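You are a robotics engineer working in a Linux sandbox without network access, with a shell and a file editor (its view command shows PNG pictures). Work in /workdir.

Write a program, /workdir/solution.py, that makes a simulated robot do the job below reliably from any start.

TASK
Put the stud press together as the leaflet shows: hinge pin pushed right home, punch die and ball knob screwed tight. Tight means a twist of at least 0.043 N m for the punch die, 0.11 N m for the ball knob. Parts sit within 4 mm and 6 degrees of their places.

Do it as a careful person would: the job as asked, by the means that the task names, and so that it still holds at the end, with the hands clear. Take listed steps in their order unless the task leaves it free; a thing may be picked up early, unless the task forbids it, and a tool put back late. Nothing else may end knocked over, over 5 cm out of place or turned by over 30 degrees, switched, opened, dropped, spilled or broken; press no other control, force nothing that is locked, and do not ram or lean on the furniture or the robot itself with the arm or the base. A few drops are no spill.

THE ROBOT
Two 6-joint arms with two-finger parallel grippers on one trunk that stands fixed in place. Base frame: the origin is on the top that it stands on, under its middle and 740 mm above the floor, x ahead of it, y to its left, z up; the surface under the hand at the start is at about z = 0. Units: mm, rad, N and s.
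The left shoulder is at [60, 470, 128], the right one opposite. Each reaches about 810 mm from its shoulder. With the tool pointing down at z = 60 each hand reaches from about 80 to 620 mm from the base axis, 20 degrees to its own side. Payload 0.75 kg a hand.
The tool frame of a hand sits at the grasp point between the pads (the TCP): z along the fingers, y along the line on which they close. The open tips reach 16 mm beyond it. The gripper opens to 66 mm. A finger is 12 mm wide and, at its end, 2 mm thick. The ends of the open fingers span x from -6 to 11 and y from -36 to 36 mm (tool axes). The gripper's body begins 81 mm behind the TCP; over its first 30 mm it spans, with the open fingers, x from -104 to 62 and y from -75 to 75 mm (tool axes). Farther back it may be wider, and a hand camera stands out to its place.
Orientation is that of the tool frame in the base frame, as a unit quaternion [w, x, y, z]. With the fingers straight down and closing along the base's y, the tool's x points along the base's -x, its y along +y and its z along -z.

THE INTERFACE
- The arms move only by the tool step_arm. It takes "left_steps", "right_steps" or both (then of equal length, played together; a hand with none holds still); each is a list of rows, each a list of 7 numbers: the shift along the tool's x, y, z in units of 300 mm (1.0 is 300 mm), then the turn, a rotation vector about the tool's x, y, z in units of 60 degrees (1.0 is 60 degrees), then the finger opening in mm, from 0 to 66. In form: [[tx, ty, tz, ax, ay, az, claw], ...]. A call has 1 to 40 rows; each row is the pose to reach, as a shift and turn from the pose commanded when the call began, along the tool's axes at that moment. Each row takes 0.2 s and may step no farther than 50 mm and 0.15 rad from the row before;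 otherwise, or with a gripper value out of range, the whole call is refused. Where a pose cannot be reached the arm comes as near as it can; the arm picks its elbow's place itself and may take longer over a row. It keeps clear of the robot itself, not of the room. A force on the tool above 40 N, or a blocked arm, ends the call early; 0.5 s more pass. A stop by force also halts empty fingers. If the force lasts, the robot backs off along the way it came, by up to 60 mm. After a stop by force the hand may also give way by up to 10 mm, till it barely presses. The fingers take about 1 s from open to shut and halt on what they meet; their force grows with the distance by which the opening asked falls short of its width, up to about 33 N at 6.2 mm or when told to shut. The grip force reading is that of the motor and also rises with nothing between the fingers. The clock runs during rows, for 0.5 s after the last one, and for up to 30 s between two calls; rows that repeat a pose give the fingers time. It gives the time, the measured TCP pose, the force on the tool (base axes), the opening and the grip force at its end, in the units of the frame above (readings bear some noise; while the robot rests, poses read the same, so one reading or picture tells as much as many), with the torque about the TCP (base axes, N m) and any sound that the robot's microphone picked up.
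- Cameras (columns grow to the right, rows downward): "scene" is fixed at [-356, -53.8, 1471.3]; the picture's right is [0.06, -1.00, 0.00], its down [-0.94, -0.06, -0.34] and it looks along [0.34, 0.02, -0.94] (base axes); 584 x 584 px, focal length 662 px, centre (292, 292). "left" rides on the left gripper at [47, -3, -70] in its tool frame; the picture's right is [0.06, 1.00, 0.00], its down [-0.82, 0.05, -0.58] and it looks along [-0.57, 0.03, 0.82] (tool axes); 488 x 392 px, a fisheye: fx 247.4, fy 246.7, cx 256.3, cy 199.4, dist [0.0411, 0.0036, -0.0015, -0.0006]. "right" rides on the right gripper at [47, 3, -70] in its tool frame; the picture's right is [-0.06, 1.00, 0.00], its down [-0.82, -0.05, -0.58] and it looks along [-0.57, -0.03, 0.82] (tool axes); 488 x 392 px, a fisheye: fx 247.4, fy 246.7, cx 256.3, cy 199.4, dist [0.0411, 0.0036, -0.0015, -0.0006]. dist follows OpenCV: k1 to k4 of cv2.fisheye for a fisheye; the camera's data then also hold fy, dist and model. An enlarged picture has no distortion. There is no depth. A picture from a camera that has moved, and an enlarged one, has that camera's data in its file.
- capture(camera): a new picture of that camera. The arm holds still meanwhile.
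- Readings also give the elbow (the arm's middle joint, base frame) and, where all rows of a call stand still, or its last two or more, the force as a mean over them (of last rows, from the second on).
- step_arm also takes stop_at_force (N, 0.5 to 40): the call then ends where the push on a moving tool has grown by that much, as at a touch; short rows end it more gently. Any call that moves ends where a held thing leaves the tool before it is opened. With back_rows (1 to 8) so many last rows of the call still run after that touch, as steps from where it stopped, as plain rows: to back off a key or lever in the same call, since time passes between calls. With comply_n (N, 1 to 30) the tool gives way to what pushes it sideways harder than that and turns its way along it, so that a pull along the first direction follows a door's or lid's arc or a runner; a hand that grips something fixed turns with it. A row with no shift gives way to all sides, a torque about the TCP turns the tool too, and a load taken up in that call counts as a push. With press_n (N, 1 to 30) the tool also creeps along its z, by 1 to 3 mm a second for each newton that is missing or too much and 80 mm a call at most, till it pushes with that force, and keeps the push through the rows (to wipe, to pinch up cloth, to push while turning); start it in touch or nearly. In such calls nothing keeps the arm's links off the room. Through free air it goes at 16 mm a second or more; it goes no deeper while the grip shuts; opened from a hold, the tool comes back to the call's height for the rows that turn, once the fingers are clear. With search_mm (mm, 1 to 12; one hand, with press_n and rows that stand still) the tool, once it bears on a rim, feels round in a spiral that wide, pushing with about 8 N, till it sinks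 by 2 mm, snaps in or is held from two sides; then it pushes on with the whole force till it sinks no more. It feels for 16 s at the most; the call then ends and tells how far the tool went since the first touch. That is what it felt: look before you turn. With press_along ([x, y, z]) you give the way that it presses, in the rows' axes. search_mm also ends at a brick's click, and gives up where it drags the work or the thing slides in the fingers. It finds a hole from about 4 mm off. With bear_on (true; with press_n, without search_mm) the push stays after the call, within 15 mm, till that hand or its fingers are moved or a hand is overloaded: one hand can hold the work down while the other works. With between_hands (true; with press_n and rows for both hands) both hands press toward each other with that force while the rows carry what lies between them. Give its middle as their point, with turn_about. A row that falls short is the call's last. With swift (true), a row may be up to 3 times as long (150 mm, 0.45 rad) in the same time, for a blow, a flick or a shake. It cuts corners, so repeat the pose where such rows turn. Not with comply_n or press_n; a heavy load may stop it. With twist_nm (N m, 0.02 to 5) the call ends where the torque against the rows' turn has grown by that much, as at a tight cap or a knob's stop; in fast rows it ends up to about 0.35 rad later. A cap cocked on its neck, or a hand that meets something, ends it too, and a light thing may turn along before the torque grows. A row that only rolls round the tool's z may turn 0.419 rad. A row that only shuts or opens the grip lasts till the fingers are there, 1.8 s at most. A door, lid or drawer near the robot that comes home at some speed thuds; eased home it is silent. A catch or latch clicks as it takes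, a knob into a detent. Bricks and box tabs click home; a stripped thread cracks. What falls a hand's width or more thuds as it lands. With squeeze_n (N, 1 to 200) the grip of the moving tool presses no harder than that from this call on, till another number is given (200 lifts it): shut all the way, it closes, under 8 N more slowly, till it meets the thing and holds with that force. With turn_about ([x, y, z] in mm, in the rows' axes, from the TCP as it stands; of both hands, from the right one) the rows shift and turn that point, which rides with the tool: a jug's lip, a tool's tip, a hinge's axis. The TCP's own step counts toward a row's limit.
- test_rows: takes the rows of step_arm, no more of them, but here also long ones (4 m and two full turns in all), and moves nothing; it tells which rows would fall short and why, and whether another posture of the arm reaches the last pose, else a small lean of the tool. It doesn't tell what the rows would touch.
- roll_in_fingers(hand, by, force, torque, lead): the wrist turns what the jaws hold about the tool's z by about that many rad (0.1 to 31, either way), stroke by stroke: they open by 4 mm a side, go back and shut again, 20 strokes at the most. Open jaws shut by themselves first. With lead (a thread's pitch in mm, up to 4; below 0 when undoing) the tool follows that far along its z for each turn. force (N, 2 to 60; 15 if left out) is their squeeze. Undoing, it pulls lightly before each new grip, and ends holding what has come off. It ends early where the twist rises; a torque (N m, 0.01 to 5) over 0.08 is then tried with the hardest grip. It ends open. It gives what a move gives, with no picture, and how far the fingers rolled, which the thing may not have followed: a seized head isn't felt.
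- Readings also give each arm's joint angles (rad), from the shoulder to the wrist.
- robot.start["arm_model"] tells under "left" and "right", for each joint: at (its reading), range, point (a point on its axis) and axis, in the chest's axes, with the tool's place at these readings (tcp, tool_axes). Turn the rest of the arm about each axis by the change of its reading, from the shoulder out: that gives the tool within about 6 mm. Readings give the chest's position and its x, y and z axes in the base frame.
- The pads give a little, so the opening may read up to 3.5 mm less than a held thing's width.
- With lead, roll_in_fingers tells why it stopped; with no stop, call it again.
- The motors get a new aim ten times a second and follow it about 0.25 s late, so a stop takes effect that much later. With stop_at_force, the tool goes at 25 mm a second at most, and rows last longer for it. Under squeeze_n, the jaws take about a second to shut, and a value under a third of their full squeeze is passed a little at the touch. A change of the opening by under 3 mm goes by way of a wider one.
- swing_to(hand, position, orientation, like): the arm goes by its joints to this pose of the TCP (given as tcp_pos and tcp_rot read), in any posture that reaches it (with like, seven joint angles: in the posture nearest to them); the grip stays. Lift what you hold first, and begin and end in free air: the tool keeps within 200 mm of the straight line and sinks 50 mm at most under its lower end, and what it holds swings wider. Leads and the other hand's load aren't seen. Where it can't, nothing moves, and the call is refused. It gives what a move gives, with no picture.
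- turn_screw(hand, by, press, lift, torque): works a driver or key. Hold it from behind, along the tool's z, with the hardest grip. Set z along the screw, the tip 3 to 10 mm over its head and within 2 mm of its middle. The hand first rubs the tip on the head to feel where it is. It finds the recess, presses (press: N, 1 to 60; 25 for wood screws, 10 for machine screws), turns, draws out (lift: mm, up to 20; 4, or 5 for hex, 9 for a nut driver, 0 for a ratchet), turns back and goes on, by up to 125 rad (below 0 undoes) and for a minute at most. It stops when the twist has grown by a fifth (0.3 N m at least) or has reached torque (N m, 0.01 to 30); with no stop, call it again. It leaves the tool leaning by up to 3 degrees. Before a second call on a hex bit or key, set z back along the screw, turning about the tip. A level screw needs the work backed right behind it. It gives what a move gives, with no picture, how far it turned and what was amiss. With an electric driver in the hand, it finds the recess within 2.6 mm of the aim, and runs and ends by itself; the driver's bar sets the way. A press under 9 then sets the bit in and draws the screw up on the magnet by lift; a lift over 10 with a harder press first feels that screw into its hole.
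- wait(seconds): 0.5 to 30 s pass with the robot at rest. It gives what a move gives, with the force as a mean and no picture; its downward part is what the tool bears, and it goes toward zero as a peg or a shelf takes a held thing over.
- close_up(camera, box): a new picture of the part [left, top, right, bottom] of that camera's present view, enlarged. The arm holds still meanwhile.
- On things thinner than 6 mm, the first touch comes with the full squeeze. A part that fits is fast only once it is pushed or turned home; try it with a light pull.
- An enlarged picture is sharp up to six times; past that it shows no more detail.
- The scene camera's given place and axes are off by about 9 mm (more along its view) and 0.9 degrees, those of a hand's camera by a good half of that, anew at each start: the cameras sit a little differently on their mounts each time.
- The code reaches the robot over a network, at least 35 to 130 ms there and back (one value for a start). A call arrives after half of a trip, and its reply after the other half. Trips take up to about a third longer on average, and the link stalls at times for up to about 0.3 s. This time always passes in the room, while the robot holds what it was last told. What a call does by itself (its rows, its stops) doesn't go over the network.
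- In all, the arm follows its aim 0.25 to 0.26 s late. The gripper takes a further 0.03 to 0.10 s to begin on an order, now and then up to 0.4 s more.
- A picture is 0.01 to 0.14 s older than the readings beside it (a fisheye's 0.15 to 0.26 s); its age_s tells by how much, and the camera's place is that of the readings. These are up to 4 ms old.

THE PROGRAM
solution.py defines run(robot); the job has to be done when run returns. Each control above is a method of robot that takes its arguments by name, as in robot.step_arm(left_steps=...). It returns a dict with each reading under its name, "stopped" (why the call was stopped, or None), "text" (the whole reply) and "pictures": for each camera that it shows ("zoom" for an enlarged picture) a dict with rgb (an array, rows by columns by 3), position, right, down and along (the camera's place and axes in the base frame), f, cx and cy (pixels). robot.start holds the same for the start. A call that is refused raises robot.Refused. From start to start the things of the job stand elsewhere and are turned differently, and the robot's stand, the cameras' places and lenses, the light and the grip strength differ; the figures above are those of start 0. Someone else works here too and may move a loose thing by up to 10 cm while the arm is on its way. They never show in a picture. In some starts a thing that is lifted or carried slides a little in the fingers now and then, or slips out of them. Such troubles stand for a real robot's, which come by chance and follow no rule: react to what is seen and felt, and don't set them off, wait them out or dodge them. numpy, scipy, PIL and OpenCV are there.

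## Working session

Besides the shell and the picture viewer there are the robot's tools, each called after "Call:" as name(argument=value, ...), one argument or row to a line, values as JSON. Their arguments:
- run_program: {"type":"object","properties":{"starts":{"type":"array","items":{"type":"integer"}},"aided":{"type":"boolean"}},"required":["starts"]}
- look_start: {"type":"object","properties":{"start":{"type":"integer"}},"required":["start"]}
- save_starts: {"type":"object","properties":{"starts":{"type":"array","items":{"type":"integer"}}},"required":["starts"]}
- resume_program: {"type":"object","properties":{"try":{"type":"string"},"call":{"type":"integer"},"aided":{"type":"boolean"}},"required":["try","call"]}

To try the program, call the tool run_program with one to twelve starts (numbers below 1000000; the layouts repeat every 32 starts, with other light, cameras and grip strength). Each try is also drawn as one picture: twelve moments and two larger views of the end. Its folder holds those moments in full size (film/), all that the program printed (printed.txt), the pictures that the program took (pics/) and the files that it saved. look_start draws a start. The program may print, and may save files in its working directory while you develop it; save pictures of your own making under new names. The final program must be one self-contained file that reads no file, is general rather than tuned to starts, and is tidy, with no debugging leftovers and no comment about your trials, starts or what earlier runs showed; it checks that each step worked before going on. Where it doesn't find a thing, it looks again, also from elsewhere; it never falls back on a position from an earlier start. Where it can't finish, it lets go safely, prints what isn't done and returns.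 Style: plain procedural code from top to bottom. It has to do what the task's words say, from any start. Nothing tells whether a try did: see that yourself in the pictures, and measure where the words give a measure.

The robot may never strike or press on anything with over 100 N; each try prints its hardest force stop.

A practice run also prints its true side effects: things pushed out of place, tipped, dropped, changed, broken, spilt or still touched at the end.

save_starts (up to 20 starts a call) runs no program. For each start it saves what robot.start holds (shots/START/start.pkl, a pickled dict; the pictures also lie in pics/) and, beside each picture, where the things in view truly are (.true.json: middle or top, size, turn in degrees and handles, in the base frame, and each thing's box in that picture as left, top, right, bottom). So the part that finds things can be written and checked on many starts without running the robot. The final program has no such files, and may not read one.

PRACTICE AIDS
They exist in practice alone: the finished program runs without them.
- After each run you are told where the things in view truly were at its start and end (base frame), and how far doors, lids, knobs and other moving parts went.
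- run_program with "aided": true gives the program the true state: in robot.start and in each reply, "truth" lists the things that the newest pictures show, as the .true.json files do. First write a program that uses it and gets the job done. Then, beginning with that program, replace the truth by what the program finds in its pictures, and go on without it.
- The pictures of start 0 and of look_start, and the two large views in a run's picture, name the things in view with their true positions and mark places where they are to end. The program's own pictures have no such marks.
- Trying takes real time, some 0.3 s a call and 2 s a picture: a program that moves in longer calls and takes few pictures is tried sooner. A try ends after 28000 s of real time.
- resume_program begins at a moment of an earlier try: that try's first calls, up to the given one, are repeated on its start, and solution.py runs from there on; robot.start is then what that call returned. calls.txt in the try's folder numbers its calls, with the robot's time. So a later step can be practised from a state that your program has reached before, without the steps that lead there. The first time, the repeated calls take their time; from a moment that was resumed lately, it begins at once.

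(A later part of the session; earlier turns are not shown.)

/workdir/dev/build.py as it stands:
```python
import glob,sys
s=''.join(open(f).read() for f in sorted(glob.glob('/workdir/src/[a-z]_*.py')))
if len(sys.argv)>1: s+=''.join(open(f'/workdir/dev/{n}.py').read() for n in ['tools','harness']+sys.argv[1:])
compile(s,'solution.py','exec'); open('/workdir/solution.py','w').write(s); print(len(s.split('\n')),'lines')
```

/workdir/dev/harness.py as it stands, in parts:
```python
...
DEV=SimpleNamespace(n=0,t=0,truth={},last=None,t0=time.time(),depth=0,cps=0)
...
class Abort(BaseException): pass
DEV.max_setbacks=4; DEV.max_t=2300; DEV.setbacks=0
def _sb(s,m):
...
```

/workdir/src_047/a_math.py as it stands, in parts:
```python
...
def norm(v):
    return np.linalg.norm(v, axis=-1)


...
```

```bash
cd /workdir && cat src/i_hold.py src/k_fetch.py
```

```text
# ---------------------------------------------------------------- taking and holding

def grasps_at(poses, width, shorts, rooms=(14,), price=0.0):
    """Ways to take a part where it is so wide, from tool poses in its axes.

    The TCP stays one of the `shorts` before the pose, and the fingers open by one of the `rooms` more than
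    the width. The first of each is the best.
    """
    return [SimpleNamespace(pose=back(T, short), width=width, opening=min(width + room, 66),
                            price=price + 5 * (short - shorts[0]) + 0.7 * (rooms[0] - room))
            for T in poses for short in shorts for room in rooms]


def across(height, leans):
    """Tool poses at that height on a round part's axis. A lean above 0 has the camera on its upper side."""
    return shift(0, 0, height) @ turn(EY, np.pi + np.asarray(leans) * DEG)


LEVER_BEND = shift(95, 10, 0) @ turn(EZ, np.array([30, 210]) * DEG)
ENDWISE = np.array([turn(EZ, spin * DEG) @ aimed(EX, side * EY) @ shift(aside - PAD_X, 0, 0)
                    for side in (-1, 1) for spin in (0, 5) for aside in (-3, 3)])
ALL_ROUND, SIDE_ON = np.arange(-165, 181, 15), np.array([60, 75, 90, 105, 120, -60, -75, -90, -105, -120])

# For each part: the hand that puts it in and its squeeze (N), how far it may swivel between the pads,
# the gaps (mm along its way) at which that hand needs room, the grasps that suit its place,
# and others that serve to shift it first.
PARTS = {
    "cup": SimpleNamespace(
        hand="left", squeeze=200, swivel=0.03, gaps=(0, 22),
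        fitting=grasps_at(across(25.3, [-50, -55]), 22, (11,)),
        shifting=grasps_at(across(22, ALL_ROUND), 22, (8, 10))),
    "spring": SimpleNamespace(
        hand="left", squeeze=200, swivel=0.012, gaps=(0, 15),
        fitting=grasps_at(across(23, [-30, -45, 30, 45]), 22, (9,))
        + grasps_at(across(19, [-60, -75, 60, 75]), 22, (8,), price=4),
        shifting=grasps_at(across(15, ALL_ROUND), 22, (7, 9))),
    "ram": SimpleNamespace(
        hand="left", squeeze=200, swivel=0.1, gaps=(0, 45, 95),
        fitting=grasps_at(across(91.7, [-30, -45, 30, 45]), 27, (9,), (17,))
        + grasps_at(across(91.7, [-60, 60]), 27, (8,), (17,), 4),
        shifting=grasps_at(across(91.7, [0, -30, 30, -45, 45, -60, 60]), 27, (8,))
        + grasps_at(across(58, SIDE_ON), 16, (7, 9)) + grasps_at(across(14, [135, -135]), 16, (8,), price=8)),
    "punch": SimpleNamespace(
        hand="left", squeeze=20, swivel=0.03, gaps=(0, 14),
        fitting=grasps_at(across(18, [100, 105, 110]), 15, (9, 10.5, 12)),
        shifting=grasps_at(across(16, ALL_ROUND), 15, (10, 11.5), (14, 9))),
    "lever": SimpleNamespace(
        hand="right", squeeze=200, swivel=0.1, gaps=(0, 28),
        fitting=grasps_at(LEVER_BEND @ turn(EX, np.pi), 20, (5, 8, 12), (16,)),
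        shifting=grasps_at([*LEVER_BEND, *LEVER_BEND @ turn(EX, np.pi)], 20, (5, 8, 12), (16,))),
    "pin": SimpleNamespace(
        hand="left", squeeze=200, swivel=0.1, gaps=(8, 45),
        fitting=grasps_at(across(48, [75, 82, 90, 97, 105, 112]), 15.7, (6, 8, 9.5, 11), (13, 8)),
        shifting=grasps_at(across(47, SIDE_ON), 15.7, (7, 9.5, 11), (13, 8))
        + grasps_at([*across(12, SIDE_ON), *across(25, SIDE_ON)], 7.8, (10, 12), price=12)
        + grasps_at(moved(ENDWISE, z=47.4), 17.6, (19,), (12,), 18)),
    "knob": SimpleNamespace(
        hand="right", squeeze=24, swivel=0.002, gaps=(0, 30),
        fitting=grasps_at(across(0, [0]), 32, (3,), (18, 11)),
        shifting=grasps_at(across(0, ALL_ROUND), 32, (3,), (18,))),
}


def spins_of(name):
    """The turns about its own axis that leave a part as it is."""
    return np.eye(4)[None] if name == "lever" else SPINS


def drawn_back(name, gaps):
    """The shifts, in a part's axes, back along the way by which it goes to its place."""
    return shift(0, gaps, 0) if name == "lever" else shift(0, 0, gaps)


def approach(tools):
    """Each tool pose with the poses that lead up to it."""
    return np.stack([tools, back(tools, 20), back(tools, 45)], 1)


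def rate_grasp(hand, name, T, grasp, skip=()):
    """The cost of taking a part at T in this way, and the best tool pose for it."""
    tools = T @ spins_of(name) @ grasp.pose
    cost = rate_poses(hand, approach(tools), obstacles([name, *skip]), grasp.opening, want=8, need=0.5)
    return cost.min() + grasp.price, tools[cost.argmin()]


def rate_place(hand, name, grip, width, gaps):
    """For each spin of a part held so: the tool poses at those gaps from its place, and their cost."""
    tools = place_of(name) @ spins_of(name)[:, None] @ drawn_back(name, np.array(gaps)) @ inv(grip)
    inside = {"ram": "spring", "punch": "ram", "knob": "lever"}.get(name)
    return tools, rate_poses(hand, tools, surroundings(hand, [name, inside]), width + 8, want=9, need=-2)


def choose_grasp(name, T):
    """The best way to take a part at T so that it can be put in its place: cost, tool pose and grasp."""
    part, best = PARTS[name], (np.inf, None, None)
    for grasp in sorted(part.fitting, key=lambda grasp: grasp.price):
        cost, tool = rate_grasp(part.hand, name, T, grasp) if grasp.price < best[0] else (np.inf, None)
        if cost < best[0]:
            cost += rate_place(part.hand, name, inv(grasp.pose), grasp.width, part.gaps)[1].min()
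        if cost < best[0]:
            best = cost, tool, grasp
    return best


def reach_in(hand, tool):
    """Brings the open fingers from just before a tool pose to it."""
    slide(hand, back(tool, 8), 10)
    settle(hand, back(tool, 8), 1.2, 3)
    slide(hand, tool, 4)
    settle(hand, tool, 1.0, 3)


def last_look(hand, name, tool, opening):
    """Stops just before a tool pose at a part, and corrects it by where the hand's own camera sees the part."""
    model, T = MODELS[name], world[name]
    travel(hand, back(tool, 45), opening=opening)
    settle(hand, back(tool, 45), 2.5, 2)
    view = zoom(hand, apply(T, model["middle"]), model["radius"] + 12)
    shifts = grid(7, 1, facing(camera_pose(view), T[:3, 3]))
    seen, share = home_in(name, [view], [T], shifts, np.diag([2.5, 2.5, 1.2, 0.004, 0.004, 0.03]) ** 2, slack=0.3)
    if share < 0.45:
        raise Setback(f"the {name} is not where it was")
    return seen @ inv(T) @ tool, seen


def take(hand, name, tool, grasp):
    """Closes the fingers on a part at this tool pose."""
    arm = arms[hand]
    tool, world[name] = last_look(hand, name, tool, grasp.opening)
    arm.way_out, arm.wide = back(tool, 45), grasp.opening
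    reach_in(hand, tool)
    miss = offset(np.eye(4), inv(tool_pose(hand)) @ tool)
    drive(hand, [], 0, rest=1, squeeze_n=PARTS[name].squeeze)
    if not -6 < arm.gap - grasp.width < 2.5:
        raise Setback(f"the fingers missed the {name}")
    arm.origin = world.pop(name)
    arm.grip = arm.sure_grip = nudge(np.eye(4), miss * (1, 0, 1, 0, 1, 0)) @ inv(tool) @ arm.origin
    arm.held, arm.width, arm.way_out = name, arm.gap, None


def held_pose(hand):
    return tool_pose(hand) @ arms[hand].grip


def open_up(hand):
    """Takes the strain off the arm and opens the fingers."""
    arm = arms[hand]
    slide(hand, tool_pose(hand), 5, lean=True)
    if arm.held:
        world[arm.held], arm.held = held_pose(hand), None
    arm.way_out = back(tool_pose(hand), 40)
    set_fingers(hand, arm.wide)


def withdraw(hand):
    """Goes back to where the hand was last in free air."""
    arm = arms[hand]
    way_out, arm.way_out = arm.way_out, None
    if way_out is not None:
        slide(hand, way_out, 4 if arm.held else 8)


def let_go(hand):
    open_up(hand)
    withdraw(hand)


def anchored(views, name):
    """The cameras' poses as the edges of a known thing in the views tell them, and how far off each may be."""
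    T, doubt, cameras, slacks = world[name], np.diag([2.0] * 3 + [0.003] * 3) ** 2, [], []
    span, limit = (8, 12) if name == "lever" else (4, 3.8)
    for view in views:
        camera = camera_pose(view)
        aim = apply(camera, pixel_rays(view, np.array(view["rgb"].shape[1::-1]) / 2))
        seen, share = home_in(name, [view], [T], grid(span, 0.8, facing(camera, aim)), doubt, slack=0.01)
        sure = share > 0.5 and norm((seen - T)[:3, 3]) < limit
        cameras.append(T @ inv(seen) @ camera if sure else camera)
        slacks.append(0.15 if sure else 1.5)
    return cameras, slacks


def anchor_for(name):
    """The thing against which a part is measured."""
    return "lever" if name == "knob" else "frame"


def gauge(hand, views, swivel=None):
    """Measures in the views where the held part is, against the thing that it goes on. Returns the anchored cameras.

    One view leaves much in doubt, so it is always weighed against the last grip that was known for sure.
    """
    arm, tool = arms[hand], tool_pose(hand)
    anchors, swivel = anchored(views, anchor_for(arm.held)), swivel or PARTS[arm.held].swivel
    axes = carry(tool[:3, :3] @ (arm.sure_grip[:3, 3] - 6 * EZ)) @ np.kron(np.eye(2), tool[:3, :3])
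    doubt = axes @ np.diag([2.2, 1.3, 1.7, 0.002, swivel, 0.004]) ** 2 @ axes.T
    pivot, fits = tool @ shift(0, 0, 8), []
    for span, steps in ((4, (0, -1, 1)), (14, (0, -1, 1, -2, 2, -3.2, 3.2, -5, 5))):
        turns = turn(EY, 0.7 * swivel * np.array(steps if swivel > 0.01 else [0]))
        guesses = pivot @ turns @ inv(pivot) @ tool @ arm.sure_grip
        shifts = grid(span, 1.3, tool @ SIDEWAYS, (-3.9, -2.6, -1.3, 0, 1.3, 2.6, 3.9) if arm.held == "knob" else (-1.3, 0, 1.3))
        fits.append(home_in(arm.held, views, guesses, shifts, doubt * (span / 4) ** 2, *anchors))
        if fits[0][1] > 0.75:
            break
    T, share = fits[-1] if fits[-1][1] > fits[0][1] + 0.1 else fits[0]
    if share < 0.35:
        raise Setback(f"the {arm.held} cannot be made out in the fingers")
    arm.grip = inv(tool) @ T
    arm.sure_grip = arm.grip if len(views) > 1 else arm.sure_grip
    return anchors


# ---------------------------------------------------------------- fetching the parts

def off_place(name, T):
    """How far a part at T is from its place: sideways, along its way there, and in tilt."""
    T = inv(place_of(name)) @ T
    if name == "lever":
        return norm(T[[0, 2], 3]), T[1, 3], norm(rotvec(T))
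    return norm(T[:2, 3]), T[2, 3], np.arccos(np.clip(T[2, 2], -1, 1))


def in_place(name, short=2.5):
    """Tells whether a part was last seen at its place, or at most so far short of it."""
    aside, gap, tilt = off_place(name, world[name]) if name in world else (np.inf,) * 3
    return aside < {"spring": 4, "pin": 4, "knob": 7}.get(name, 2.5) and -3 < gap < short and tilt < 5 * DEG


def inspect(name, T):
    """Looks closely for a part at its place or on its way in near T. Notes its pose, and tells whether it was there."""
    place, hand = place_of(name), PARTS[name].hand
    park(other(hand))
    views = two_views(hand, name, place, 25, {"spring": (35, 55), "punch": (5, 30)}.get(name, (15, 60)))
    anchors, gap = anchored(views, anchor_for(name)), np.clip(off_place(name, T)[1], 0, 40)
    span, gap, tilt = (8, max(gap, 9), 0.002) if name == "knob" else (4, gap, 0.03)
    doubt, shifts = np.diag([2.5] * 3 + [tilt] * 3) ** 2, grid(span, 1.3, place, range(-3, 4))
    fits = [home_in(name, views, [place @ drawn_back(name, start)], shifts, doubt, *anchors)
            for start in np.arange(0, gap + 4, 6)]
    T, share = max(fits, key=lambda fit: fit[1])
    if share > min(SURE[name], 0.5):
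        world[name] = T
    return share > min(SURE[name], 0.5)


def locate(name):
    """Makes sure where a part is, and searches for it if it has gone."""
    T = world[name] if name in world else mislaid[name]
    aside, gap, _ = off_place(name, T)
    if aside < 20 and -15 < gap < max(PARTS[name].gaps) + 15 and inspect(name, T):
        return
    edges = MODELS[name]["edges"]
    resting_there = np.min(distance_to(obstacles([name], False), apply(T, edges[:, :3]), 30) - edges[:, 12]) < 7
    if not (resting_there and any(look_closely(name, T) for _ in range(2))):
        forget(name)
        seek(nearer_hand(T[:3, 3]), [name], T[:3, 3] * (1, 1, 0), anyhow=True)


def free_spots(name, hand, avoid):
    """Spots on the table with room round them, within reach of this hand and of the part's own."""
    spots = np.stack(np.meshgrid(np.arange(0, 400, 15), np.arange(-400, 400, 15), 10.0), -1).reshape(-1, 3)
    room = distance_to(obstacles([name, "table"]), spots, 200)
    if len(avoid):
        room = np.minimum(room, norm(spots[:, None] - avoid[::7]).min(1))
    room -= min(MODELS[name]["radius"], 90)
    cost = 30 * ramp(room, 70, 0) ** 2
    for side in (hand, PARTS[name].hand):
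        far = norm(spots[:, :2] - SHOULDER[side][:2])
        cost += 30 * ramp(far, 420, 680) ** 2 + 20 * ramp(far, 290, 150)
    chosen = []
    for i in np.argsort(cost):
        if room[i] > 15 and len(chosen) < 4 and all(norm(spots[i] - spots[k]) > 70 for k in chosen):
            chosen.append(i)
    return spots[chosen] * (1, 1, 0), cost[chosen]


def stations(name, hand, avoid=()):
    """Poses in which a part can be put down, and how hard it is to take it from each for its place."""
    yaws = turn(EZ, np.arange(0, 360, 45) * DEG)
    if name == "knob":
        rests = [(np.eye(4), 0)] + [(T @ turn(EY, tilt * DEG), tilt) for tilt in (20, 45, 90) for T in yaws[::2]]
        rests = [(moved(T, z=16), price) for T, price in rests]
    elif name in ("lever", "pin"):
        rests = [(T @ rest, 0) for rest in RESTS[name][0][:1] + FALLEN[name][:1] for T in yaws]
    else:
        rests = [(T @ FALLEN[name][0], 10) for T in yaws] + [(RESTS[name][0][0], 0)] * (name != "cup")
    found = [(moved(T, *spot_), price + 0.3 * cost) for spot_, cost in zip(*free_spots(name, hand, avoid)) for T, price in rests]
    if name == "punch" and "ram" in mounted:
        found.append((world["ram"] @ shift(0, 0, 95.8) @ RESTS[name][0][0], -5))
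    part = PARTS[name]
    usual = [grasp for grasp in part.fitting if grasp.opening == part.fitting[0].opening][::-2][:4]
    taking = [min(rate_grasp(part.hand, name, T, grasp)[0] for grasp in usual) for T, _ in found]
    return np.array([T for T, _ in found]), np.array([price for _, price in found]) + np.minimum(taking, 90)


def rate_stations(hand, name, grip, opening, places, prices):
    """The tool poses that put a part, held so, down at one of the stations, and the cost of each."""
    solids = surroundings(hand, [name, other(hand)])
    for count, rise in ((14, 0), (14, 3.5), (14, 7), (60, 3.5)):
        best = np.argsort(prices)[:count]
        tools = moved(places[best, None] @ spins_of(name) @ inv(grip), z=rise).reshape(-1, 4, 4)
        ways = np.stack([tools, moved(tools, z=25), back(tools, 40)], 1)
        cost = rate_poses(hand, ways, solids, opening, want=8, need=-1.5)
        if np.isfinite(cost).any():
            break
    return tools, cost + 5 * rise + np.repeat(prices[best], len(spins_of(name)))


def put_down(hand, places, prices):
    """Sets the held part down at the best of the stations."""
    arm = arms[hand]
    tools, cost = rate_stations(hand, arm.held, arm.grip, arm.wide, places, prices)
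    tool = tools[go_to_best(hand, moved(tools, z=25), cost)]
    arm.way_out = moved(tool, z=25)
    slide(hand, moved(tool, z=8), 6)
    settle(hand, moved(tool, z=8), 1.2, 3)
    if tool[2, 3] > 150:
        gauge(hand, [zoom(hand, held_pose(hand)[:3, 3] - 20 * EZ, 45)], 0.005)
        tool = moved(tool_pose(hand), *(places[np.argmax(places[:, 2, 3])] - held_pose(hand))[:3, 3])
        settle(hand, moved(tool, z=5), 1.0, 3)
    slide(hand, moved(tool, z=-1.5), 2)
    let_go(hand)


def lift(hand):
    """Lifts the held part clear; a pin that sticks in the frame is drawn out along its axis."""
    sticks = arms[hand].held == "pin" and off_place("pin", held_pose(hand))[0] < 5
    slide(hand, moved(tool_pose(hand), *32 * (place_of("pin")[:3, 2] if sticks else EZ)), 5)


def restage(name, avoid=()):
    """Shifts a part to where it is easier to take, out of the way of the points to avoid. Tells whether it could."""
    T, plans = world[name], []
    for hand in HANDS:
        picks = [(*rate_grasp(hand, name, T, grasp), grasp) for grasp in PARTS[name].shifting]
        picks = sorted([pick for pick in picks if np.isfinite(pick[0])], key=lambda pick: pick[0])[:12]
        if picks:
            places, prices = stations(name, hand, avoid)
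            for cost, tool, grasp in picks:
                cost += rate_stations(hand, name, inv(grasp.pose), grasp.opening, places, prices)[1].min()
                plans.append((cost + link.dice.uniform(0, 3), hand, tool, grasp, places, prices))
    cost, hand, tool, grasp, places, prices = min(plans, key=lambda plan_: plan_[0], default=[np.inf] * 6)
    if np.isfinite(cost):
        park(other(hand))
        take(hand, name, tool, grasp)
        lift(hand)
        put_down(hand, places, prices)
        locate(name)
    return np.isfinite(cost)


def make_room(name, avoid=np.zeros((0, 3))):
    """Shifts the nearest loose neighbour of a part that the fingers cannot get at."""
    T = world[name]
    for apart, neighbour in sorted((norm((world[near] - T)[:2, 3]), near) for near in LOOSE
                                   if near in world and near not in mounted + [name]):
        if apart < 160:
            locate(neighbour)
            if restage(neighbour, np.vstack([avoid, T[:3, 3] * (1, 1, 0) + grid(90, 6)])):
                return
    raise Setback(f"there is no way to take the {name}")


def stage(name):
    """Sees to it that a part, just located, lies where it can be taken for its place. Returns tool pose and grasp."""
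    for limit in (42, 55, np.inf, np.inf):
        cost, tool, grasp = choose_grasp(name, world[name])
        if cost < limit:
            return tool, grasp
        if not restage(name):
            if np.isfinite(cost):
                return tool, grasp
            make_room(name)
    raise Setback(f"the {name} could not be laid ready")


def fetch(name):
    """Takes up a part that has just been located, so that it can be put in its place. Tells in which hand."""
    hand = PARTS[name].hand
    tool, grasp = stage(name)
    park(other(hand))
    take(hand, name, tool, grasp)
    lift(hand)
    return hand


def clear_hands():
    """Backs both hands out of the work, puts down what they hold and parks them."""
    for hand, arm in arms.items():
        if not arm.held:
            set_fingers(hand, max(arm.opening, arm.wide))
        withdraw(hand)
    for hand in sorted(HANDS, key=lambda side: bool(arms[side].held)):
        if arms[hand].held:
            places, prices = stations(arms[hand].held, hand)
            origin = arms[hand].origin
            if off_place(arms[hand].held, origin)[0] > 25:
                places, prices = np.array([origin, *places]), np.append(prices.min(initial=50) - 1, prices)
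            put_down(hand, places, prices)
        park(hand)
```

```bash
cd /workdir && python3 - <<'E'
import re
p='src/i_hold.py'; s=open(p).read()
s=s.replace("sure = share > 0.5 and norm((seen - T)[:3, 3]) < limit\n","sure = share > 0.5 and norm((seen - T)[:3, 3]) < limit + 1.7 * (share > 0.7)\n")
open(p,'w').write(s)
p='dev/harness.py'; s=open(p).read()
s=s.replace("DEV.max_setbacks=4; DEV.max_t=2300","DEV.max_setbacks=6; DEV.max_t=3000")
open(p,'w').write(s)
E
python3 dev/build.py all
```

```text
2780 lines
```

Call:
run_program(
  starts=[1,2,4,6,7,8,9,10,11,12,13,15],
  aided=true,
)

```text
start 1: the program ran to its end; ended at 1645 s after 795 calls; force stops 0; side effects: none; picture: runs/049_start1/film.png
truly, at the start (base frame, mm): stud press frame middle [184.0, -27.0, 105.0], turned -87.0 degrees; cup die middle [180.0, 288.0, 46.0], turned -85.0 degrees; return spring middle [187.0, 219.0, 61.0], turned -85.0 degrees; ram middle [39.0, 261.0, 48.0], turned 15.0 degrees; press lever middle [194.0, -217.0, 23.0], turned -72.0 degrees; hinge pin middle [194.0, 58.0, 7.0], turned -98.0 degrees; punch die middle [103.0, 302.0, 21.0], turned -75.0 degrees; ball knob middle [-14.0, -104.0, 16.0], turned 12.0 degrees; stud press leaflet middle [462.0, 24.0, 133.0], turned -89.0 degrees; lever tray middle [183.0, -211.0, 9.0], turned -90.0 degrees; die tray middle [198.0, 255.0, 29.0], turned -85.0 degrees
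truly, at the end (base frame, mm): stud press frame middle [202.0, -1.0, 105.0], turned 41.0 degrees; cup die middle [225.0, -28.0, 35.0], turned 86.0 degrees; return spring middle [225.0, -28.0, 165.0], turned 108.0 degrees; ram middle [224.0, -28.0, 140.0], turned 127.0 degrees; press lever middle [248.0, -62.0, 229.0], turned 38.0 degrees; hinge pin middle [194.0, 16.0, 199.0], turned 131.0 degrees; punch die middle [224.0, -27.0, 85.0], turned 97.0 degrees; ball knob middle [314.0, -146.0, 265.0], turned -20.0 degrees; die tray middle [194.0, 256.0, 29.0], turned -84.0 degrees; lever tray middle [183.0, -211.0, 9.0], turned -90.0 degrees; stud press leaflet middle [462.0, 24.0, 133.0], turned -89.0 degrees
Setback: the knob does not sit right
Setback: the knob does not sit right
The stud press is put together.

start 2: the program ran to its end; ended at 1724 s after 822 calls; force stops 0; side effects: none; picture: runs/049_start2/film.png
truly, at the start (base frame, mm): stud press frame middle [240.0, 11.0, 105.0], turned 162.0 degrees; cup die middle [150.0, 245.0, 46.0], turned -90.0 degrees; return spring middle [150.0, 175.0, 61.0], turned -90.0 degrees; ram middle [27.0, 89.0, 48.0], turned 13.0 degrees; press lever middle [176.0, -212.0, 23.0], turned -72.0 degrees; hinge pin middle [300.0, 152.0, 7.0], turned 8.0 degrees; punch die middle [92.0, 27.0, 15.0], turned 168.0 degrees; ball knob middle [-6.0, -203.0, 16.0], turned -150.0 degrees; stud press leaflet middle [438.0, 10.0, 133.0], turned -88.0 degrees; lever tray middle [165.0, -205.0, 9.0], turned -90.0 degrees; die tray middle [165.0, 210.0, 29.0], turned -90.0 degrees
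truly, at the end (base frame, mm): stud press frame middle [223.0, 0.0, 105.0], turned 41.0 degrees; cup die middle [245.0, -26.0, 35.0], turned -38.0 degrees; return spring middle [245.0, -27.0, 165.0], turned 43.0 degrees; ram middle [245.0, -26.0, 140.0], turned 70.0 degrees; press lever middle [273.0, -57.0, 229.0], turned 41.0 degrees; hinge pin middle [215.0, 17.0, 199.0], turned 131.0 degrees; ball knob middle [343.0, -138.0, 265.0], turned -133.0 degrees; die tray middle [165.0, 210.0, 29.0], turned -90.0 degrees; lever tray middle [165.0, -205.0, 9.0], turned -90.0 degrees; stud press leaflet middle [440.0, 10.0, 133.0], turned -88.0 degrees
Setback: the ram slipped out of the left hand
Setback: there is nothing to turn between the fingers
The stud press is put together.

start 4: the program ran to its end; ended at 1277 s after 556 calls; force stops 0; side effects: none; picture: runs/049_start4/film.png
truly, at the start (base frame, mm): stud press frame middle [178.0, -10.0, 105.0], turned 110.0 degrees; cup die middle [150.0, 245.0, 46.0], turned -90.0 degrees; return spring middle [150.0, 175.0, 61.0], turned -90.0 degrees; ram middle [-3.0, 139.0, 48.0], turned 59.0 degrees; press lever middle [200.0, -251.0, 23.0], turned -70.0 degrees; hinge pin middle [197.0, 91.0, 7.0], turned -116.0 degrees; punch die middle [152.0, 321.0, 15.0], turned 99.0 degrees; ball knob middle [23.0, -80.0, 16.0], turned -112.0 degrees; die tray middle [165.0, 210.0, 29.0], turned -90.0 degrees; stud press leaflet middle [461.0, 14.0, 133.0], turned -92.0 degrees; lever tray middle [188.0, -245.0, 9.0], turned -87.0 degrees
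truly, at the end (base frame, mm): stud press frame middle [164.0, -19.0, 105.0], turned 42.0 degrees; cup die middle [187.0, -45.0, 35.0], turned 99.0 degrees; return spring middle [187.0, -45.0, 165.0], turned 108.0 degrees; ram middle [187.0, -45.0, 140.0], turned -166.0 degrees; press lever middle [217.0, -74.0, 229.0], turned 44.0 degrees; hinge pin middle [155.0, -2.0, 199.0], turned 133.0 degrees; punch die middle [187.0, -45.0, 85.0], turned -128.0 degrees; ball knob middle [290.0, -151.0, 265.0], turned 114.0 degrees; lever tray middle [188.0, -245.0, 9.0], turned -87.0 degrees; die tray middle [164.0, 211.0, 29.0], turned -90.0 degrees; stud press leaflet middle [461.0, 14.0, 133.0], turned -92.0 degrees
The stud press is put together.

start 6: the program ran to its end; ended at 1417 s after 648 calls; force stops 0; side effects: none; picture: runs/049_start6/film.png
truly, at the start (base frame, mm): stud press frame middle [209.0, -1.0, 105.0], turned 92.0 degrees; cup die middle [149.0, 267.0, 46.0], turned -94.0 degrees; return spring middle [144.0, 197.0, 61.0], turned -94.0 degrees; ram middle [142.0, 141.0, 48.0], turned 79.0 degrees; press lever middle [194.0, -239.0, 23.0], turned -78.0 degrees; hinge pin middle [188.0, 162.0, 13.0], turned -86.0 degrees; punch die middle [75.0, 109.0, 15.0], turned -179.0 degrees; ball knob middle [-13.0, -94.0, 16.0], turned 119.0 degrees; stud press leaflet middle [461.0, -12.0, 133.0], turned -89.0 degrees; die tray middle [161.0, 231.0, 29.0], turned -94.0 degrees; lever tray middle [184.0, -231.0, 9.0], turned -95.0 degrees
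truly, at the end (base frame, mm): stud press frame middle [197.0, -10.0, 105.0], turned 41.0 degrees; cup die middle [220.0, -37.0, 35.0], turned 89.0 degrees; return spring middle [219.0, -37.0, 165.0], turned -79.0 degrees; ram middle [220.0, -36.0, 140.0], turned 79.0 degrees; press lever middle [245.0, -70.0, 229.0], turned 39.0 degrees; hinge pin middle [189.0, 7.0, 199.0], turned 131.0 degrees; punch die middle [220.0, -36.0, 85.0], turned 41.0 degrees; ball knob middle [311.0, -154.0, 265.0], turned 64.0 degrees; die tray middle [159.0, 233.0, 29.0], turned -93.0 degrees; lever tray middle [184.0, -231.0, 9.0], turned -95.0 degrees; stud press leaflet middle [461.0, -12.0, 133.0], turned -89.0 degrees
Setback: the lever does not sit right
The stud press is put together.

start 7: the program ran to its end; ended at 1238 s after 576 calls; force stops 0; side effects: none; picture: runs/049_start7/film.png
truly, at the start (base frame, mm): stud press frame middle [235.0, -1.0, 105.0], turned -95.0 degrees; cup die middle [150.0, 245.0, 46.0], turned -90.0 degrees; return spring middle [150.0, 175.0, 61.0], turned -90.0 degrees; ram middle [287.0, 224.0, 48.0], turned 97.0 degrees; press lever middle [193.0, -212.0, 23.0], turned -79.0 degrees; hinge pin middle [280.0, 114.0, 7.0], turned 123.0 degrees; punch die middle [39.0, 169.0, 15.0], turned -63.0 degrees; ball knob middle [-1.0, -93.0, 16.0], turned 20.0 degrees; stud press leaflet middle [460.0, -52.0, 133.0], turned -93.0 degrees; die tray middle [165.0, 210.0, 29.0], turned -90.0 degrees; lever tray middle [182.0, -204.0, 9.0], turned -96.0 degrees
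truly, at the end (base frame, mm): stud press frame middle [187.0, 2.0, 105.0], turned 38.0 degrees; cup die middle [209.0, -26.0, 35.0], turned -110.0 degrees; return spring middle [209.0, -25.0, 165.0], turned 81.0 degrees; ram middle [209.0, -26.0, 140.0], turned 110.0 degrees; press lever middle [236.0, -56.0, 229.0], turned 40.0 degrees; hinge pin middle [180.0, 20.0, 199.0], turned 129.0 degrees; punch die middle [209.0, -25.0, 85.0], turned -163.0 degrees; ball knob middle [304.0, -139.0, 265.0], turned -128.0 degrees; die tray middle [164.0, 210.0, 29.0], turned -90.0 degrees; lever tray middle [182.0, -204.0, 9.0], turned -96.0 degrees; stud press leaflet middle [460.0, -52.0, 133.0], turned -93.0 degrees
The stud press is put together.

start 8: the program ran to its end; ended at 1379 s after 630 calls; force stops 0; side effects: none; picture: runs/049_start8/film.png
truly, at the start (base frame, mm): stud press frame middle [215.0, 7.0, 105.0], turned -96.0 degrees; cup die middle [148.0, 245.0, 46.0], turned -89.0 degrees; return spring middle [149.0, 175.0, 61.0], turned -89.0 degrees; ram middle [128.0, 120.0, 48.0], turned -81.0 degrees; press lever middle [162.0, -271.0, 23.0], turned -59.0 degrees; hinge pin middle [186.0, 143.0, 13.0], turned 86.0 degrees; punch die middle [180.0, 405.0, 15.0], turned -123.0 degrees; ball knob middle [13.0, -102.0, 16.0], turned -113.0 degrees; die tray middle [164.0, 210.0, 29.0], turned -89.0 degrees; stud press leaflet middle [447.0, -21.0, 133.0], turned -90.0 degrees; lever tray middle [150.0, -267.0, 9.0], turned -77.0 degrees
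truly, at the end (base frame, mm): stud press frame middle [182.0, 1.0, 105.0], turned 40.0 degrees; cup die middle [205.0, -26.0, 35.0], turned -66.0 degrees; return spring middle [205.0, -26.0, 165.0], turned 90.0 degrees; ram middle [205.0, -26.0, 140.0], turned 174.0 degrees; press lever middle [233.0, -57.0, 229.0], turned 41.0 degrees; hinge pin middle [174.0, 18.0, 199.0], turned 131.0 degrees; punch die middle [205.0, -26.0, 85.0], turned -60.0 degrees; ball knob middle [304.0, -137.0, 265.0], turned -163.0 degrees; lever tray middle [150.0, -267.0, 9.0], turned -77.0 degrees; die tray middle [164.0, 210.0, 29.0], turned -89.0 degrees; stud press leaflet middle [447.0, -21.0, 133.0], turned -90.0 degrees
The stud press is put together.

start 9: the program ran to its end; ended at 1221 s after 553 calls; force stops 0; side effects: none; picture: runs/049_start9/film.png
truly, at the start (base frame, mm): stud press frame middle [149.0, 8.0, 105.0], turned 153.0 degrees; cup die middle [84.0, 269.0, 46.0], turned -85.0 degrees; return spring middle [90.0, 199.0, 61.0], turned -85.0 degrees; ram middle [27.0, 168.0, 54.0], turned -159.0 degrees; press lever middle [98.0, -259.0, 23.0], turned -82.0 degrees; hinge pin middle [262.0, 198.0, 7.0], turned -40.0 degrees; punch die middle [-1.0, 266.0, 21.0], turned 160.0 degrees; ball knob middle [-1.0, -179.0, 22.0], turned -100.0 degrees; die tray middle [102.0, 235.0, 29.0], turned -85.0 degrees; stud press leaflet middle [414.0, 41.0, 133.0], turned -89.0 degrees; lever tray middle [88.0, -250.0, 9.0], turned -100.0 degrees
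truly, at the end (base frame, mm): stud press frame middle [169.0, -7.0, 105.0], turned 47.0 degrees; cup die middle [194.0, -31.0, 35.0], turned -77.0 degrees; return spring middle [194.0, -30.0, 165.0], turned -1.0 degrees; ram middle [194.0, -31.0, 140.0], turned -158.0 degrees; press lever middle [225.0, -59.0, 229.0], turned 47.0 degrees; hinge pin middle [160.0, 9.0, 199.0], turned 137.0 degrees; punch die middle [194.0, -31.0, 85.0], turned -155.0 degrees; ball knob middle [304.0, -131.0, 265.0], turned 0.0 degrees; die tray middle [102.0, 238.0, 29.0], turned -85.0 degrees; lever tray middle [87.0, -249.0, 9.0], turned -100.0 degrees; stud press leaflet middle [415.0, 43.0, 133.0], turned -88.0 degrees
The stud press is put together.

start 10: the program ran to its end; ended at 1400 s after 648 calls; force stops 0; side effects: none; picture: runs/049_start10/film.png
truly, at the start (base frame, mm): stud press frame middle [180.0, 8.0, 105.0], turned -156.0 degrees; cup die middle [150.0, 245.0, 46.0], turned -90.0 degrees; return spring middle [150.0, 175.0, 61.0], turned -90.0 degrees; ram middle [43.0, 155.0, 48.0], turned 154.0 degrees; press lever middle [194.0, -249.0, 23.0], turned -67.0 degrees; hinge pin middle [318.0, 197.0, 7.0], turned 129.0 degrees; punch die middle [52.0, 305.0, 15.0], turned 31.0 degrees; ball knob middle [-10.0, -86.0, 16.0], turned 72.0 degrees; die tray middle [165.0, 210.0, 29.0], turned -90.0 degrees; lever tray middle [183.0, -244.0, 9.0], turned -84.0 degrees; stud press leaflet middle [447.0, 7.0, 133.0], turned -89.0 degrees
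truly, at the end (base frame, mm): stud press frame middle [195.0, -13.0, 105.0], turned 42.0 degrees; cup die middle [219.0, -39.0, 35.0], turned 127.0 degrees; return spring middle [219.0, -39.0, 165.0], turned -101.0 degrees; ram middle [218.0, -40.0, 140.0], turned 34.0 degrees; press lever middle [244.0, -72.0, 229.0], turned 40.0 degrees; hinge pin middle [187.0, 3.0, 199.0], turned -49.0 degrees; punch die middle [218.0, -39.0, 85.0], turned 106.0 degrees; ball knob middle [313.0, -154.0, 265.0], turned -114.0 degrees; lever tray middle [183.0, -244.0, 9.0], turned -84.0 degrees; die tray middle [165.0, 212.0, 29.0], turned -90.0 degrees; stud press leaflet middle [450.0, 7.0, 133.0], turned -90.0 degrees
Setback: the ram is not where it was
The stud press is put together.

start 11: the program ran to its end; ended at 1030 s after 459 calls; force stops 0; side effects: press upper die is still touched; picture: runs/049_start11/film.png
truly, at the start (base frame, mm): stud press frame middle [241.0, 51.0, 105.0], turned -91.0 degrees; cup die middle [133.0, 306.0, 46.0], turned -93.0 degrees; return spring middle [130.0, 236.0, 61.0], turned -93.0 degrees; ram middle [317.0, 182.0, 48.0], turned -154.0 degrees; press lever middle [193.0, -161.0, 23.0], turned -67.0 degrees; hinge pin middle [258.0, 236.0, 14.0], turned -68.0 degrees; punch die middle [99.0, 293.0, 21.0], turned -150.0 degrees; ball knob middle [-13.0, -106.0, 16.0], turned 143.0 degrees; die tray middle [147.0, 270.0, 29.0], turned -93.0 degrees; stud press leaflet middle [460.0, 75.0, 133.0], turned -91.0 degrees
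truly, at the end (base frame, mm): stud press frame middle [193.0, 45.0, 105.0], turned 40.0 degrees; cup die middle [216.0, 18.0, 35.0], turned 94.0 degrees; return spring middle [215.0, 18.0, 165.0], turned -15.0 degrees; ram middle [216.0, 18.0, 140.0], turned 165.0 degrees; press lever middle [193.0, -161.0, 23.0], turned -67.0 degrees; hinge pin middle [258.0, 236.0, 14.0], turned -68.0 degrees; punch die middle [216.0, 17.0, 73.0], turned 155.0 degrees; ball knob middle [-13.0, -106.0, 16.0], turned 143.0 degrees; lever tray middle [181.0, -156.0, 9.0], turned -85.0 degrees; stud press leaflet middle [460.0, 75.0, 133.0], turned -91.0 degrees; die tray middle [146.0, 270.0, 29.0], turned -93.0 degrees
Setback: the right arm has no free way
Setback: the right arm has no free way
Setback: the right arm has no free way
Setback: the right arm has no free way
Setback: the right arm has no free way
ABORT too many setbacks

start 12: the program ran to its end; ended at 1358 s after 595 calls; force stops 0; side effects: none; picture: runs/049_start12/film.png
truly, at the start (base frame, mm): stud press frame middle [230.0, 49.0, 105.0], turned 88.0 degrees; cup die middle [159.0, 269.0, 46.0], turned -92.0 degrees; return spring middle [156.0, 199.0, 61.0], turned -92.0 degrees; ram middle [2.0, 270.0, 48.0], turned -70.0 degrees; press lever middle [191.0, -204.0, 23.0], turned -67.0 degrees; hinge pin middle [202.0, 157.0, 16.0], turned -75.0 degrees; punch die middle [7.0, 183.0, 15.0], turned 9.0 degrees; ball knob middle [-15.0, -192.0, 16.0], turned 115.0 degrees; die tray middle [172.0, 233.0, 29.0], turned -92.0 degrees; stud press leaflet middle [460.0, 14.0, 133.0], turned -89.0 degrees; lever tray middle [179.0, -198.0, 9.0], turned -85.0 degrees
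truly, at the end (base frame, mm): stud press frame middle [192.0, 27.0, 105.0], turned 40.0 degrees; cup die middle [214.0, 0.0, 35.0], turned 97.0 degrees; return spring middle [215.0, 0.0, 165.0], turned -16.0 degrees; ram middle [214.0, 0.0, 140.0], turned 59.0 degrees; press lever middle [238.0, -34.0, 229.0], turned 38.0 degrees; hinge pin middle [184.0, 44.0, 199.0], turned 129.0 degrees; punch die middle [214.0, 0.0, 85.0], turned -168.0 degrees; ball knob middle [304.0, -118.0, 265.0], turned -168.0 degrees; die tray middle [170.0, 235.0, 29.0], turned -92.0 degrees; lever tray middle [179.0, -198.0, 9.0], turned -85.0 degrees; stud press leaflet middle [460.0, 14.0, 133.0], turned -89.0 degrees
The stud press is put together.

start 13: the program ran to its end; ended at 1489 s after 653 calls; force stops 0; side effects: none; picture: runs/049_start13/film.png
truly, at the start (base frame, mm): stud press frame middle [213.0, 10.0, 105.0], turned 173.0 degrees; cup die middle [150.0, 245.0, 46.0], turned -90.0 degrees; return spring middle [150.0, 175.0, 61.0], turned -90.0 degrees; ram middle [193.0, 386.0, 48.0], turned -1.0 degrees; press lever middle [181.0, -218.0, 23.0], turned -72.0 degrees; hinge pin middle [252.0, 152.0, 14.0], turned 158.0 degrees; punch die middle [74.0, 243.0, 21.0], turned 81.0 degrees; ball knob middle [-15.0, -174.0, 16.0], turned 77.0 degrees; stud press leaflet middle [454.0, 75.0, 133.0], turned -98.0 degrees; die tray middle [165.0, 210.0, 29.0], turned -90.0 degrees; lever tray middle [170.0, -211.0, 9.0], turned -89.0 degrees
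truly, at the end (base frame, mm): stud press frame middle [203.0, -11.0, 105.0], turned 42.0 degrees; cup die middle [227.0, -37.0, 35.0], turned -59.0 degrees; return spring middle [227.0, -37.0, 165.0], turned -142.0 degrees; ram middle [227.0, -38.0, 140.0], turned -179.0 degrees; press lever middle [254.0, -68.0, 229.0], turned 42.0 degrees; hinge pin middle [195.0, 5.0, 199.0], turned 132.0 degrees; punch die middle [227.0, -37.0, 85.0], turned -112.0 degrees; ball knob middle [326.0, -147.0, 265.0], turned 130.0 degrees; die tray middle [165.0, 210.0, 29.0], turned -90.0 degrees; lever tray middle [170.0, -211.0, 9.0], turned -89.0 degrees; stud press leaflet middle [454.0, 75.0, 133.0], turned -98.0 degrees
Setback: the fingers missed the pin
Setback: the knob is not where it was
The stud press is put together.

start 15: the program ran to its end; ended at 1185 s after 535 calls; force stops 0; side effects: none; picture: runs/049_start15/film.png
truly, at the start (base frame, mm): stud press frame middle [218.0, 15.0, 105.0], turned -15.0 degrees; cup die middle [150.0, 245.0, 46.0], turned -90.0 degrees; return spring middle [150.0, 175.0, 61.0], turned -90.0 degrees; ram middle [216.0, 298.0, 48.0], turned -73.0 degrees; press lever middle [165.0, -240.0, 23.0], turned -70.0 degrees; hinge pin middle [284.0, 225.0, 13.0], turned 97.0 degrees; punch die middle [105.0, 178.0, 21.0], turned 31.0 degrees; ball knob middle [90.0, -19.0, 16.0], turned -90.0 degrees; stud press leaflet middle [447.0, -96.0, 133.0], turned -94.0 degrees; die tray middle [165.0, 210.0, 29.0], turned -90.0 degrees; lever tray middle [153.0, -234.0, 9.0], turned -88.0 degrees
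truly, at the end (base frame, mm): stud press frame middle [219.0, 15.0, 105.0], turned 38.0 degrees; cup die middle [241.0, -13.0, 35.0], turned 85.0 degrees; return spring middle [241.0, -13.0, 165.0], turned -59.0 degrees; ram middle [240.0, -13.0, 140.0], turned -23.0 degrees; press lever middle [268.0, -45.0, 229.0], turned 39.0 degrees; hinge pin middle [213.0, 33.0, 199.0], turned 128.0 degrees; punch die middle [240.0, -13.0, 85.0], turned -63.0 degrees; ball knob middle [335.0, -128.0, 265.0], turned 114.0 degrees; die tray middle [165.0, 210.0, 29.0], turned -90.0 degrees; lever tray middle [153.0, -234.0, 9.0], turned -88.0 degrees; stud press leaflet middle [452.0, -97.0, 133.0], turned -94.0 degrees
The stud press is put together.
```

```bash
cd /workdir && cp -r src src_049 && for s in 1 2 4 6 7 8 9 10 11 12 13 15; do echo "== $s"; grep -A8 'END' runs/049_start$s/log.txt | cut -c1-130 | sed 's/TRUE .* in frame//' | tr '\n' ' ' | sed 's/\[[0-9]* [0-9]*s\]//g; s/  */ /g'; echo; done; ls runs/049_start1
```

```text
== 1
 END ['cup', 'spring', 'ram', 'punch', 'lever', 'knob', 'pin'] real 2452 cpu 118 cup [0.5, -0.4, 35.0] yaw 86.0 tilt 0 spring [0.5, -0.4, 165.0] yaw 108.0 tilt 0 ram [-0.2, -1.1, 140.0] yaw 127.0 tilt 0 punch [-0.9, -0.5, 85.0] yaw 97.0 tilt 0 lever [41.2, -5.3, 229.0] yaw 38.0 tilt 61 pin [-53.1, 5.1, 199.0] yaw 131.0 tilt 90 knob [147.9, -10.6, 265.0] yaw -20.0 tilt 61 
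== 2
 END ['cup', 'spring', 'ram', 'punch', 'lever', 'knob', 'pin'] real 2565 cpu 143 cup [-0.9, -0.5, 35.0] yaw -38.0 tilt 0 spring [-0.2, -1.1, 165.0] yaw 43.0 tilt 0 ram [-0.9, -0.5, 140.0] yaw 70.0 tilt 0 punch [-0.9, -0.5, 85.0] yaw -172.0 tilt 0 lever [40.8, 0.3, 229.0] yaw 41.0 tilt 61 pin [-53.1, 5.1, 199.0] yaw 131.0 tilt 90 knob [147.9, 0.0, 265.0] yaw -133.0 tilt 61 
== 4
 END ['cup', 'spring', 'ram', 'punch', 'lever', 'knob', 'pin'] real 1911 cpu 82 cup [-0.3, -0.3, 35.0] yaw 99.0 tilt 0 spring [-0.3, -0.3, 165.0] yaw 108.0 tilt 0 ram [-0.3, -0.3, 140.0] yaw -166.0 tilt 0 punch [-0.3, -0.3, 85.0] yaw -128.0 tilt 0 lever [41.3, 2.6, 229.0] yaw 44.0 tilt 61 pin [-53.7, 4.7, 199.0] yaw 133.0 tilt 90 knob [147.4, 5.3, 265.0] yaw 114.0 tilt 61 
== 6
 END ['cup', 'spring', 'ram', 'punch', 'lever', 'knob', 'pin'] real 2169 cpu 102 cup [0.5, -0.4, 35.0] yaw 89.0 tilt 0 spring [-0.2, -1.1, 165.0] yaw -79.0 tilt 0 ram [-0.3, 0.3, 140.0] yaw 79.0 tilt 0 punch [-0.3, 0.3, 85.0] yaw 41.0 tilt 0 lever [41.8, -3.1, 229.0] yaw 39.0 tilt 61 pin [-53.1, 5.1, 199.0] yaw 131.0 tilt 90 knob [148.5, -8.4, 265.0] yaw 64.0 tilt 61 
== 7
 END ['cup', 'spring', 'ram', 'punch', 'lever', 'knob', 'pin'] real 1978 cpu 84 cup [0.6, 0.1, 35.0] yaw -110.0 tilt 0 spring [-0.2, 0.7, 165.0] yaw 81.0 tilt 0 ram [0.6, 0.1, 140.0] yaw 110.0 tilt 0 punch [-0.2, 0.7, 85.0] yaw -163.0 tilt 0 lever [40.9, 2.9, 229.0] yaw 40.0 tilt 61 pin [-53.5, 5.6, 199.0] yaw 129.0 tilt 90 knob [148.1, 5.4, 265.0] yaw -128.0 tilt 61 
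== 8
 END ['cup', 'spring', 'ram', 'punch', 'lever', 'knob', 'pin'] real 2047 cpu 112 cup [0.5, 0.3, 35.0] yaw -66.0 tilt 0 spring [0.5, 0.3, 165.0] yaw 90.0 tilt 0 ram [0.5, 0.3, 140.0] yaw 174.0 tilt 1 punch [0.5, 0.3, 85.0] yaw -60.0 tilt 1 lever [42.2, 1.8, 229.0] yaw 41.0 tilt 61 pin [-53.2, 4.8, 199.0] yaw 131.0 tilt 90 knob [149.1, 4.8, 265.0] yaw -163.0 tilt 61 
== 9
 END ['cup', 'spring', 'ram', 'punch', 'lever', 'knob', 'pin'] real 1943 cpu 89 cup [-0.3, -0.5, 35.0] yaw -77.0 tilt 0 spring [-1.0, 0.2, 165.0] yaw -1.0 tilt 0 ram [-0.3, -0.5, 140.0] yaw -158.0 tilt 0 punch [-0.3, -0.5, 85.0] yaw -155.0 tilt 0 lever [41.4, 0.2, 229.0] yaw 47.0 tilt 61 pin [-52.5, 5.6, 199.0] yaw 137.0 tilt 91 knob [148.3, 1.4, 265.0] yaw 0.0 tilt 61 
== 10
 END ['cup', 'spring', 'ram', 'punch', 'lever', 'knob', 'pin'] real 2146 cpu 96 cup [0.4, 0.4, 35.0] yaw 127.0 tilt 0 spring [0.4, 0.4, 165.0] yaw -101.0 tilt 0 ram [0.5, -1.0, 140.0] yaw 34.0 tilt 0 punch [-0.3, -0.3, 85.0] yaw 106.0 tilt 0 lever [41.6, -3.1, 229.0] yaw 40.0 tilt 61 pin [-52.2, 4.8, 199.0] yaw -49.0 tilt 90 knob [148.7, -6.7, 265.0] yaw -114.0 tilt 61 
== 11
 END ['cup', 'spring', 'ram'] real 1418 cpu 135 cup [0.5, 0.3, 35.0] yaw 94.0 tilt 0 spring [-0.2, -0.5, 165.0] yaw -15.0 tilt 0 ram [0.5, 0.3, 140.0] yaw 165.0 tilt 0 punch [1.2, -0.4, 73.0] yaw 155.0 tilt 2 lever [122.8, -132.4, 23.0] yaw -67.0 tilt 90 pin [-139.5, 172.6, 14.0] yaw -68.0 tilt 90 knob [-51.7, -254.9, 16.0] yaw 143.0 tilt 0 
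== 12
 END ['cup', 'spring', 'ram', 'punch', 'lever', 'knob', 'pin'] real 2126 cpu 106 cup [-0.2, -0.5, 35.0] yaw 97.0 tilt 0 spring [0.5, 0.3, 165.0] yaw -16.0 tilt 0 ram [-0.2, -0.5, 140.0] yaw 59.0 tilt 0 punch [-0.2, -0.5, 85.0] yaw -168.0 tilt 0 lever [41.3, -4.0, 229.0] yaw 38.0 tilt 61 pin [-53.2, 4.8, 199.0] yaw 129.0 tilt 90 knob [148.1, -7.4, 265.0] yaw -168.0 tilt 61 
== 13
 END ['cup', 'spring', 'ram', 'punch', 'lever', 'knob', 'pin'] real 2250 cpu 133 cup [0.4, 0.4, 35.0] yaw -59.0 tilt 0 spring [0.4, 0.4, 165.0] yaw -142.0 tilt 0 ram [1.1, -0.2, 140.0] yaw -179.0 tilt 0 punch [0.4, 0.4, 85.0] yaw -112.0 tilt 0 lever [41.5, -0.2, 229.0] yaw 42.0 tilt 61 pin [-52.2, 4.8, 199.0] yaw 132.0 tilt 90 knob [148.4, 0.4, 265.0] yaw 130.0 tilt 61 
== 15
 END ['cup', 'spring', 'ram', 'punch', 'lever', 'knob', 'pin'] real 1926 cpu 78 cup [0.6, 0.1, 35.0] yaw 85.0 tilt 0 spring [0.6, 0.1, 165.0] yaw -59.0 tilt 0 ram [-0.0, -0.7, 140.0] yaw -23.0 tilt 0 punch [-0.0, -0.7, 85.0] yaw -63.0 tilt 0 lever [42.4, 1.7, 229.0] yaw 39.0 tilt 61 pin [-52.9, 6.4, 199.0] yaw 128.0 tilt 90 knob [149.1, 3.4, 265.0] yaw 114.0 tilt 61 
calls.txt
cp_cup.pkl
cp_frame.pkl
cp_knob.pkl
cp_lever.pkl
cp_pin.pkl
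cp_punch.pkl
cp_ram.pkl
cp_seen.pkl
cp_spring.pkl
film
film.png
fits
lens.pkl
log.txt
moves.pkl
pics
printed.txt
settle.txt
solution.py
views
```

```bash
cd /workdir && grep -H 'SETBACK\|REFUSED' runs/049_start*/log.txt | cut -c1-260; grep -h '  >' runs/049_start*/log.txt | grep -v 'None ..stops' | sed 's/^\[[0-9]* [0-9]*s\] *//' | sed 's/[0-9.-]\+/N/g' | cut -c1-220 | sort | uniq -c | sort -rn | head -30
```

```text
runs/049_start1/log.txt:[698 1491s]  !!! SETBACK the knob does not sit right whole>fit_knob>confirm>_sb
runs/049_start1/log.txt:[739 1549s]  !!! SETBACK the knob does not sit right whole>fit_knob>confirm>_sb
runs/049_start10/log.txt:[259 551s]  !!! SETBACK the ram is not where it was whole>fit_punch>last_look>_sb
runs/049_start11/log.txt:[279 643s]  !!! SETBACK the right arm has no free way whole>fit_punch>last_look>travel>go_to_best>_sb
runs/049_start11/log.txt:[319 726s]  !!! SETBACK the right arm has no free way whole>fit_punch>last_look>travel>go_to_best>_sb
runs/049_start11/log.txt:[354 794s]  !!! SETBACK the right arm has no free way whole>fit_punch>last_look>travel>go_to_best>_sb
runs/049_start11/log.txt:[393 880s]  !!! SETBACK the right arm has no free way whole>fit_punch>last_look>travel>go_to_best>_sb
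runs/049_start11/log.txt:[429 954s]  !!! SETBACK the right arm has no free way whole>fit_punch>last_look>travel>go_to_best>_sb
runs/049_start11/log.txt:[458 1025s]  !!! SETBACK the right arm has no free way whole>fit_punch>last_look>travel>go_to_best>_sb
runs/049_start13/log.txt:[356 816s]    !!! SETBACK the fingers missed the pin whole>fit_lever>stage>restage>take>_sb
runs/049_start13/log.txt:[502 1132s]   !!! SETBACK the knob is not where it was whole>fit_knob>fetch>take>last_look>_sb
runs/049_start2/log.txt:[233 562s]  !!! SETBACK the ram slipped out of the left hand whole>fit_ram>fetch>lift>slide>drive>send>_sb
runs/049_start2/log.txt:[768 1614s]   !!! SETBACK there is nothing to turn between the fingers whole>fit_knob>screw_home>_sb
runs/049_start6/log.txt:[463 982s]  !!! SETBACK the lever does not sit right whole>fit_lever>confirm>_sb
     89 >> let_go left
     65 >> bring left N
     47 >> thread_in left N N [[N, N, N], N]
     38 > step_arm {'twist_nm': N} stopped in row N (right hand): the torque grew by the amount asked; the commanded pose is now the measured one []
     36 >> locate pin
     29 >> take left punch
     25 >> screw_home right N N N N
     23 >> put_down left
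     23 >> locate punch
     22 >> bring right N
     21 >> turn_frame N
     18 >> let_go right
     17 >> locate knob
     16 >> take right knob
     16 >> take left pin
     14 >> take left ram
     14 >> locate ram
     13 >> take left cup
     13 >> locate cup
     12 >> take left spring
     12 >> restage punch
     12 >> locate spring
     11 >> thread_in right N N [[N, N, N], N]
     11 >> take right lever
     11 >> slot_lever right
     11 >> locate lever
     10 >> drag_frame [N, N, N]
      8 > step_arm {} None ["right hand out of reach, approached as far as the arm can: row N (row N: the arm would meet the robot's body; short by N mm and N rad)"]
      6 >> restage pin
      5 >> put_down right
```

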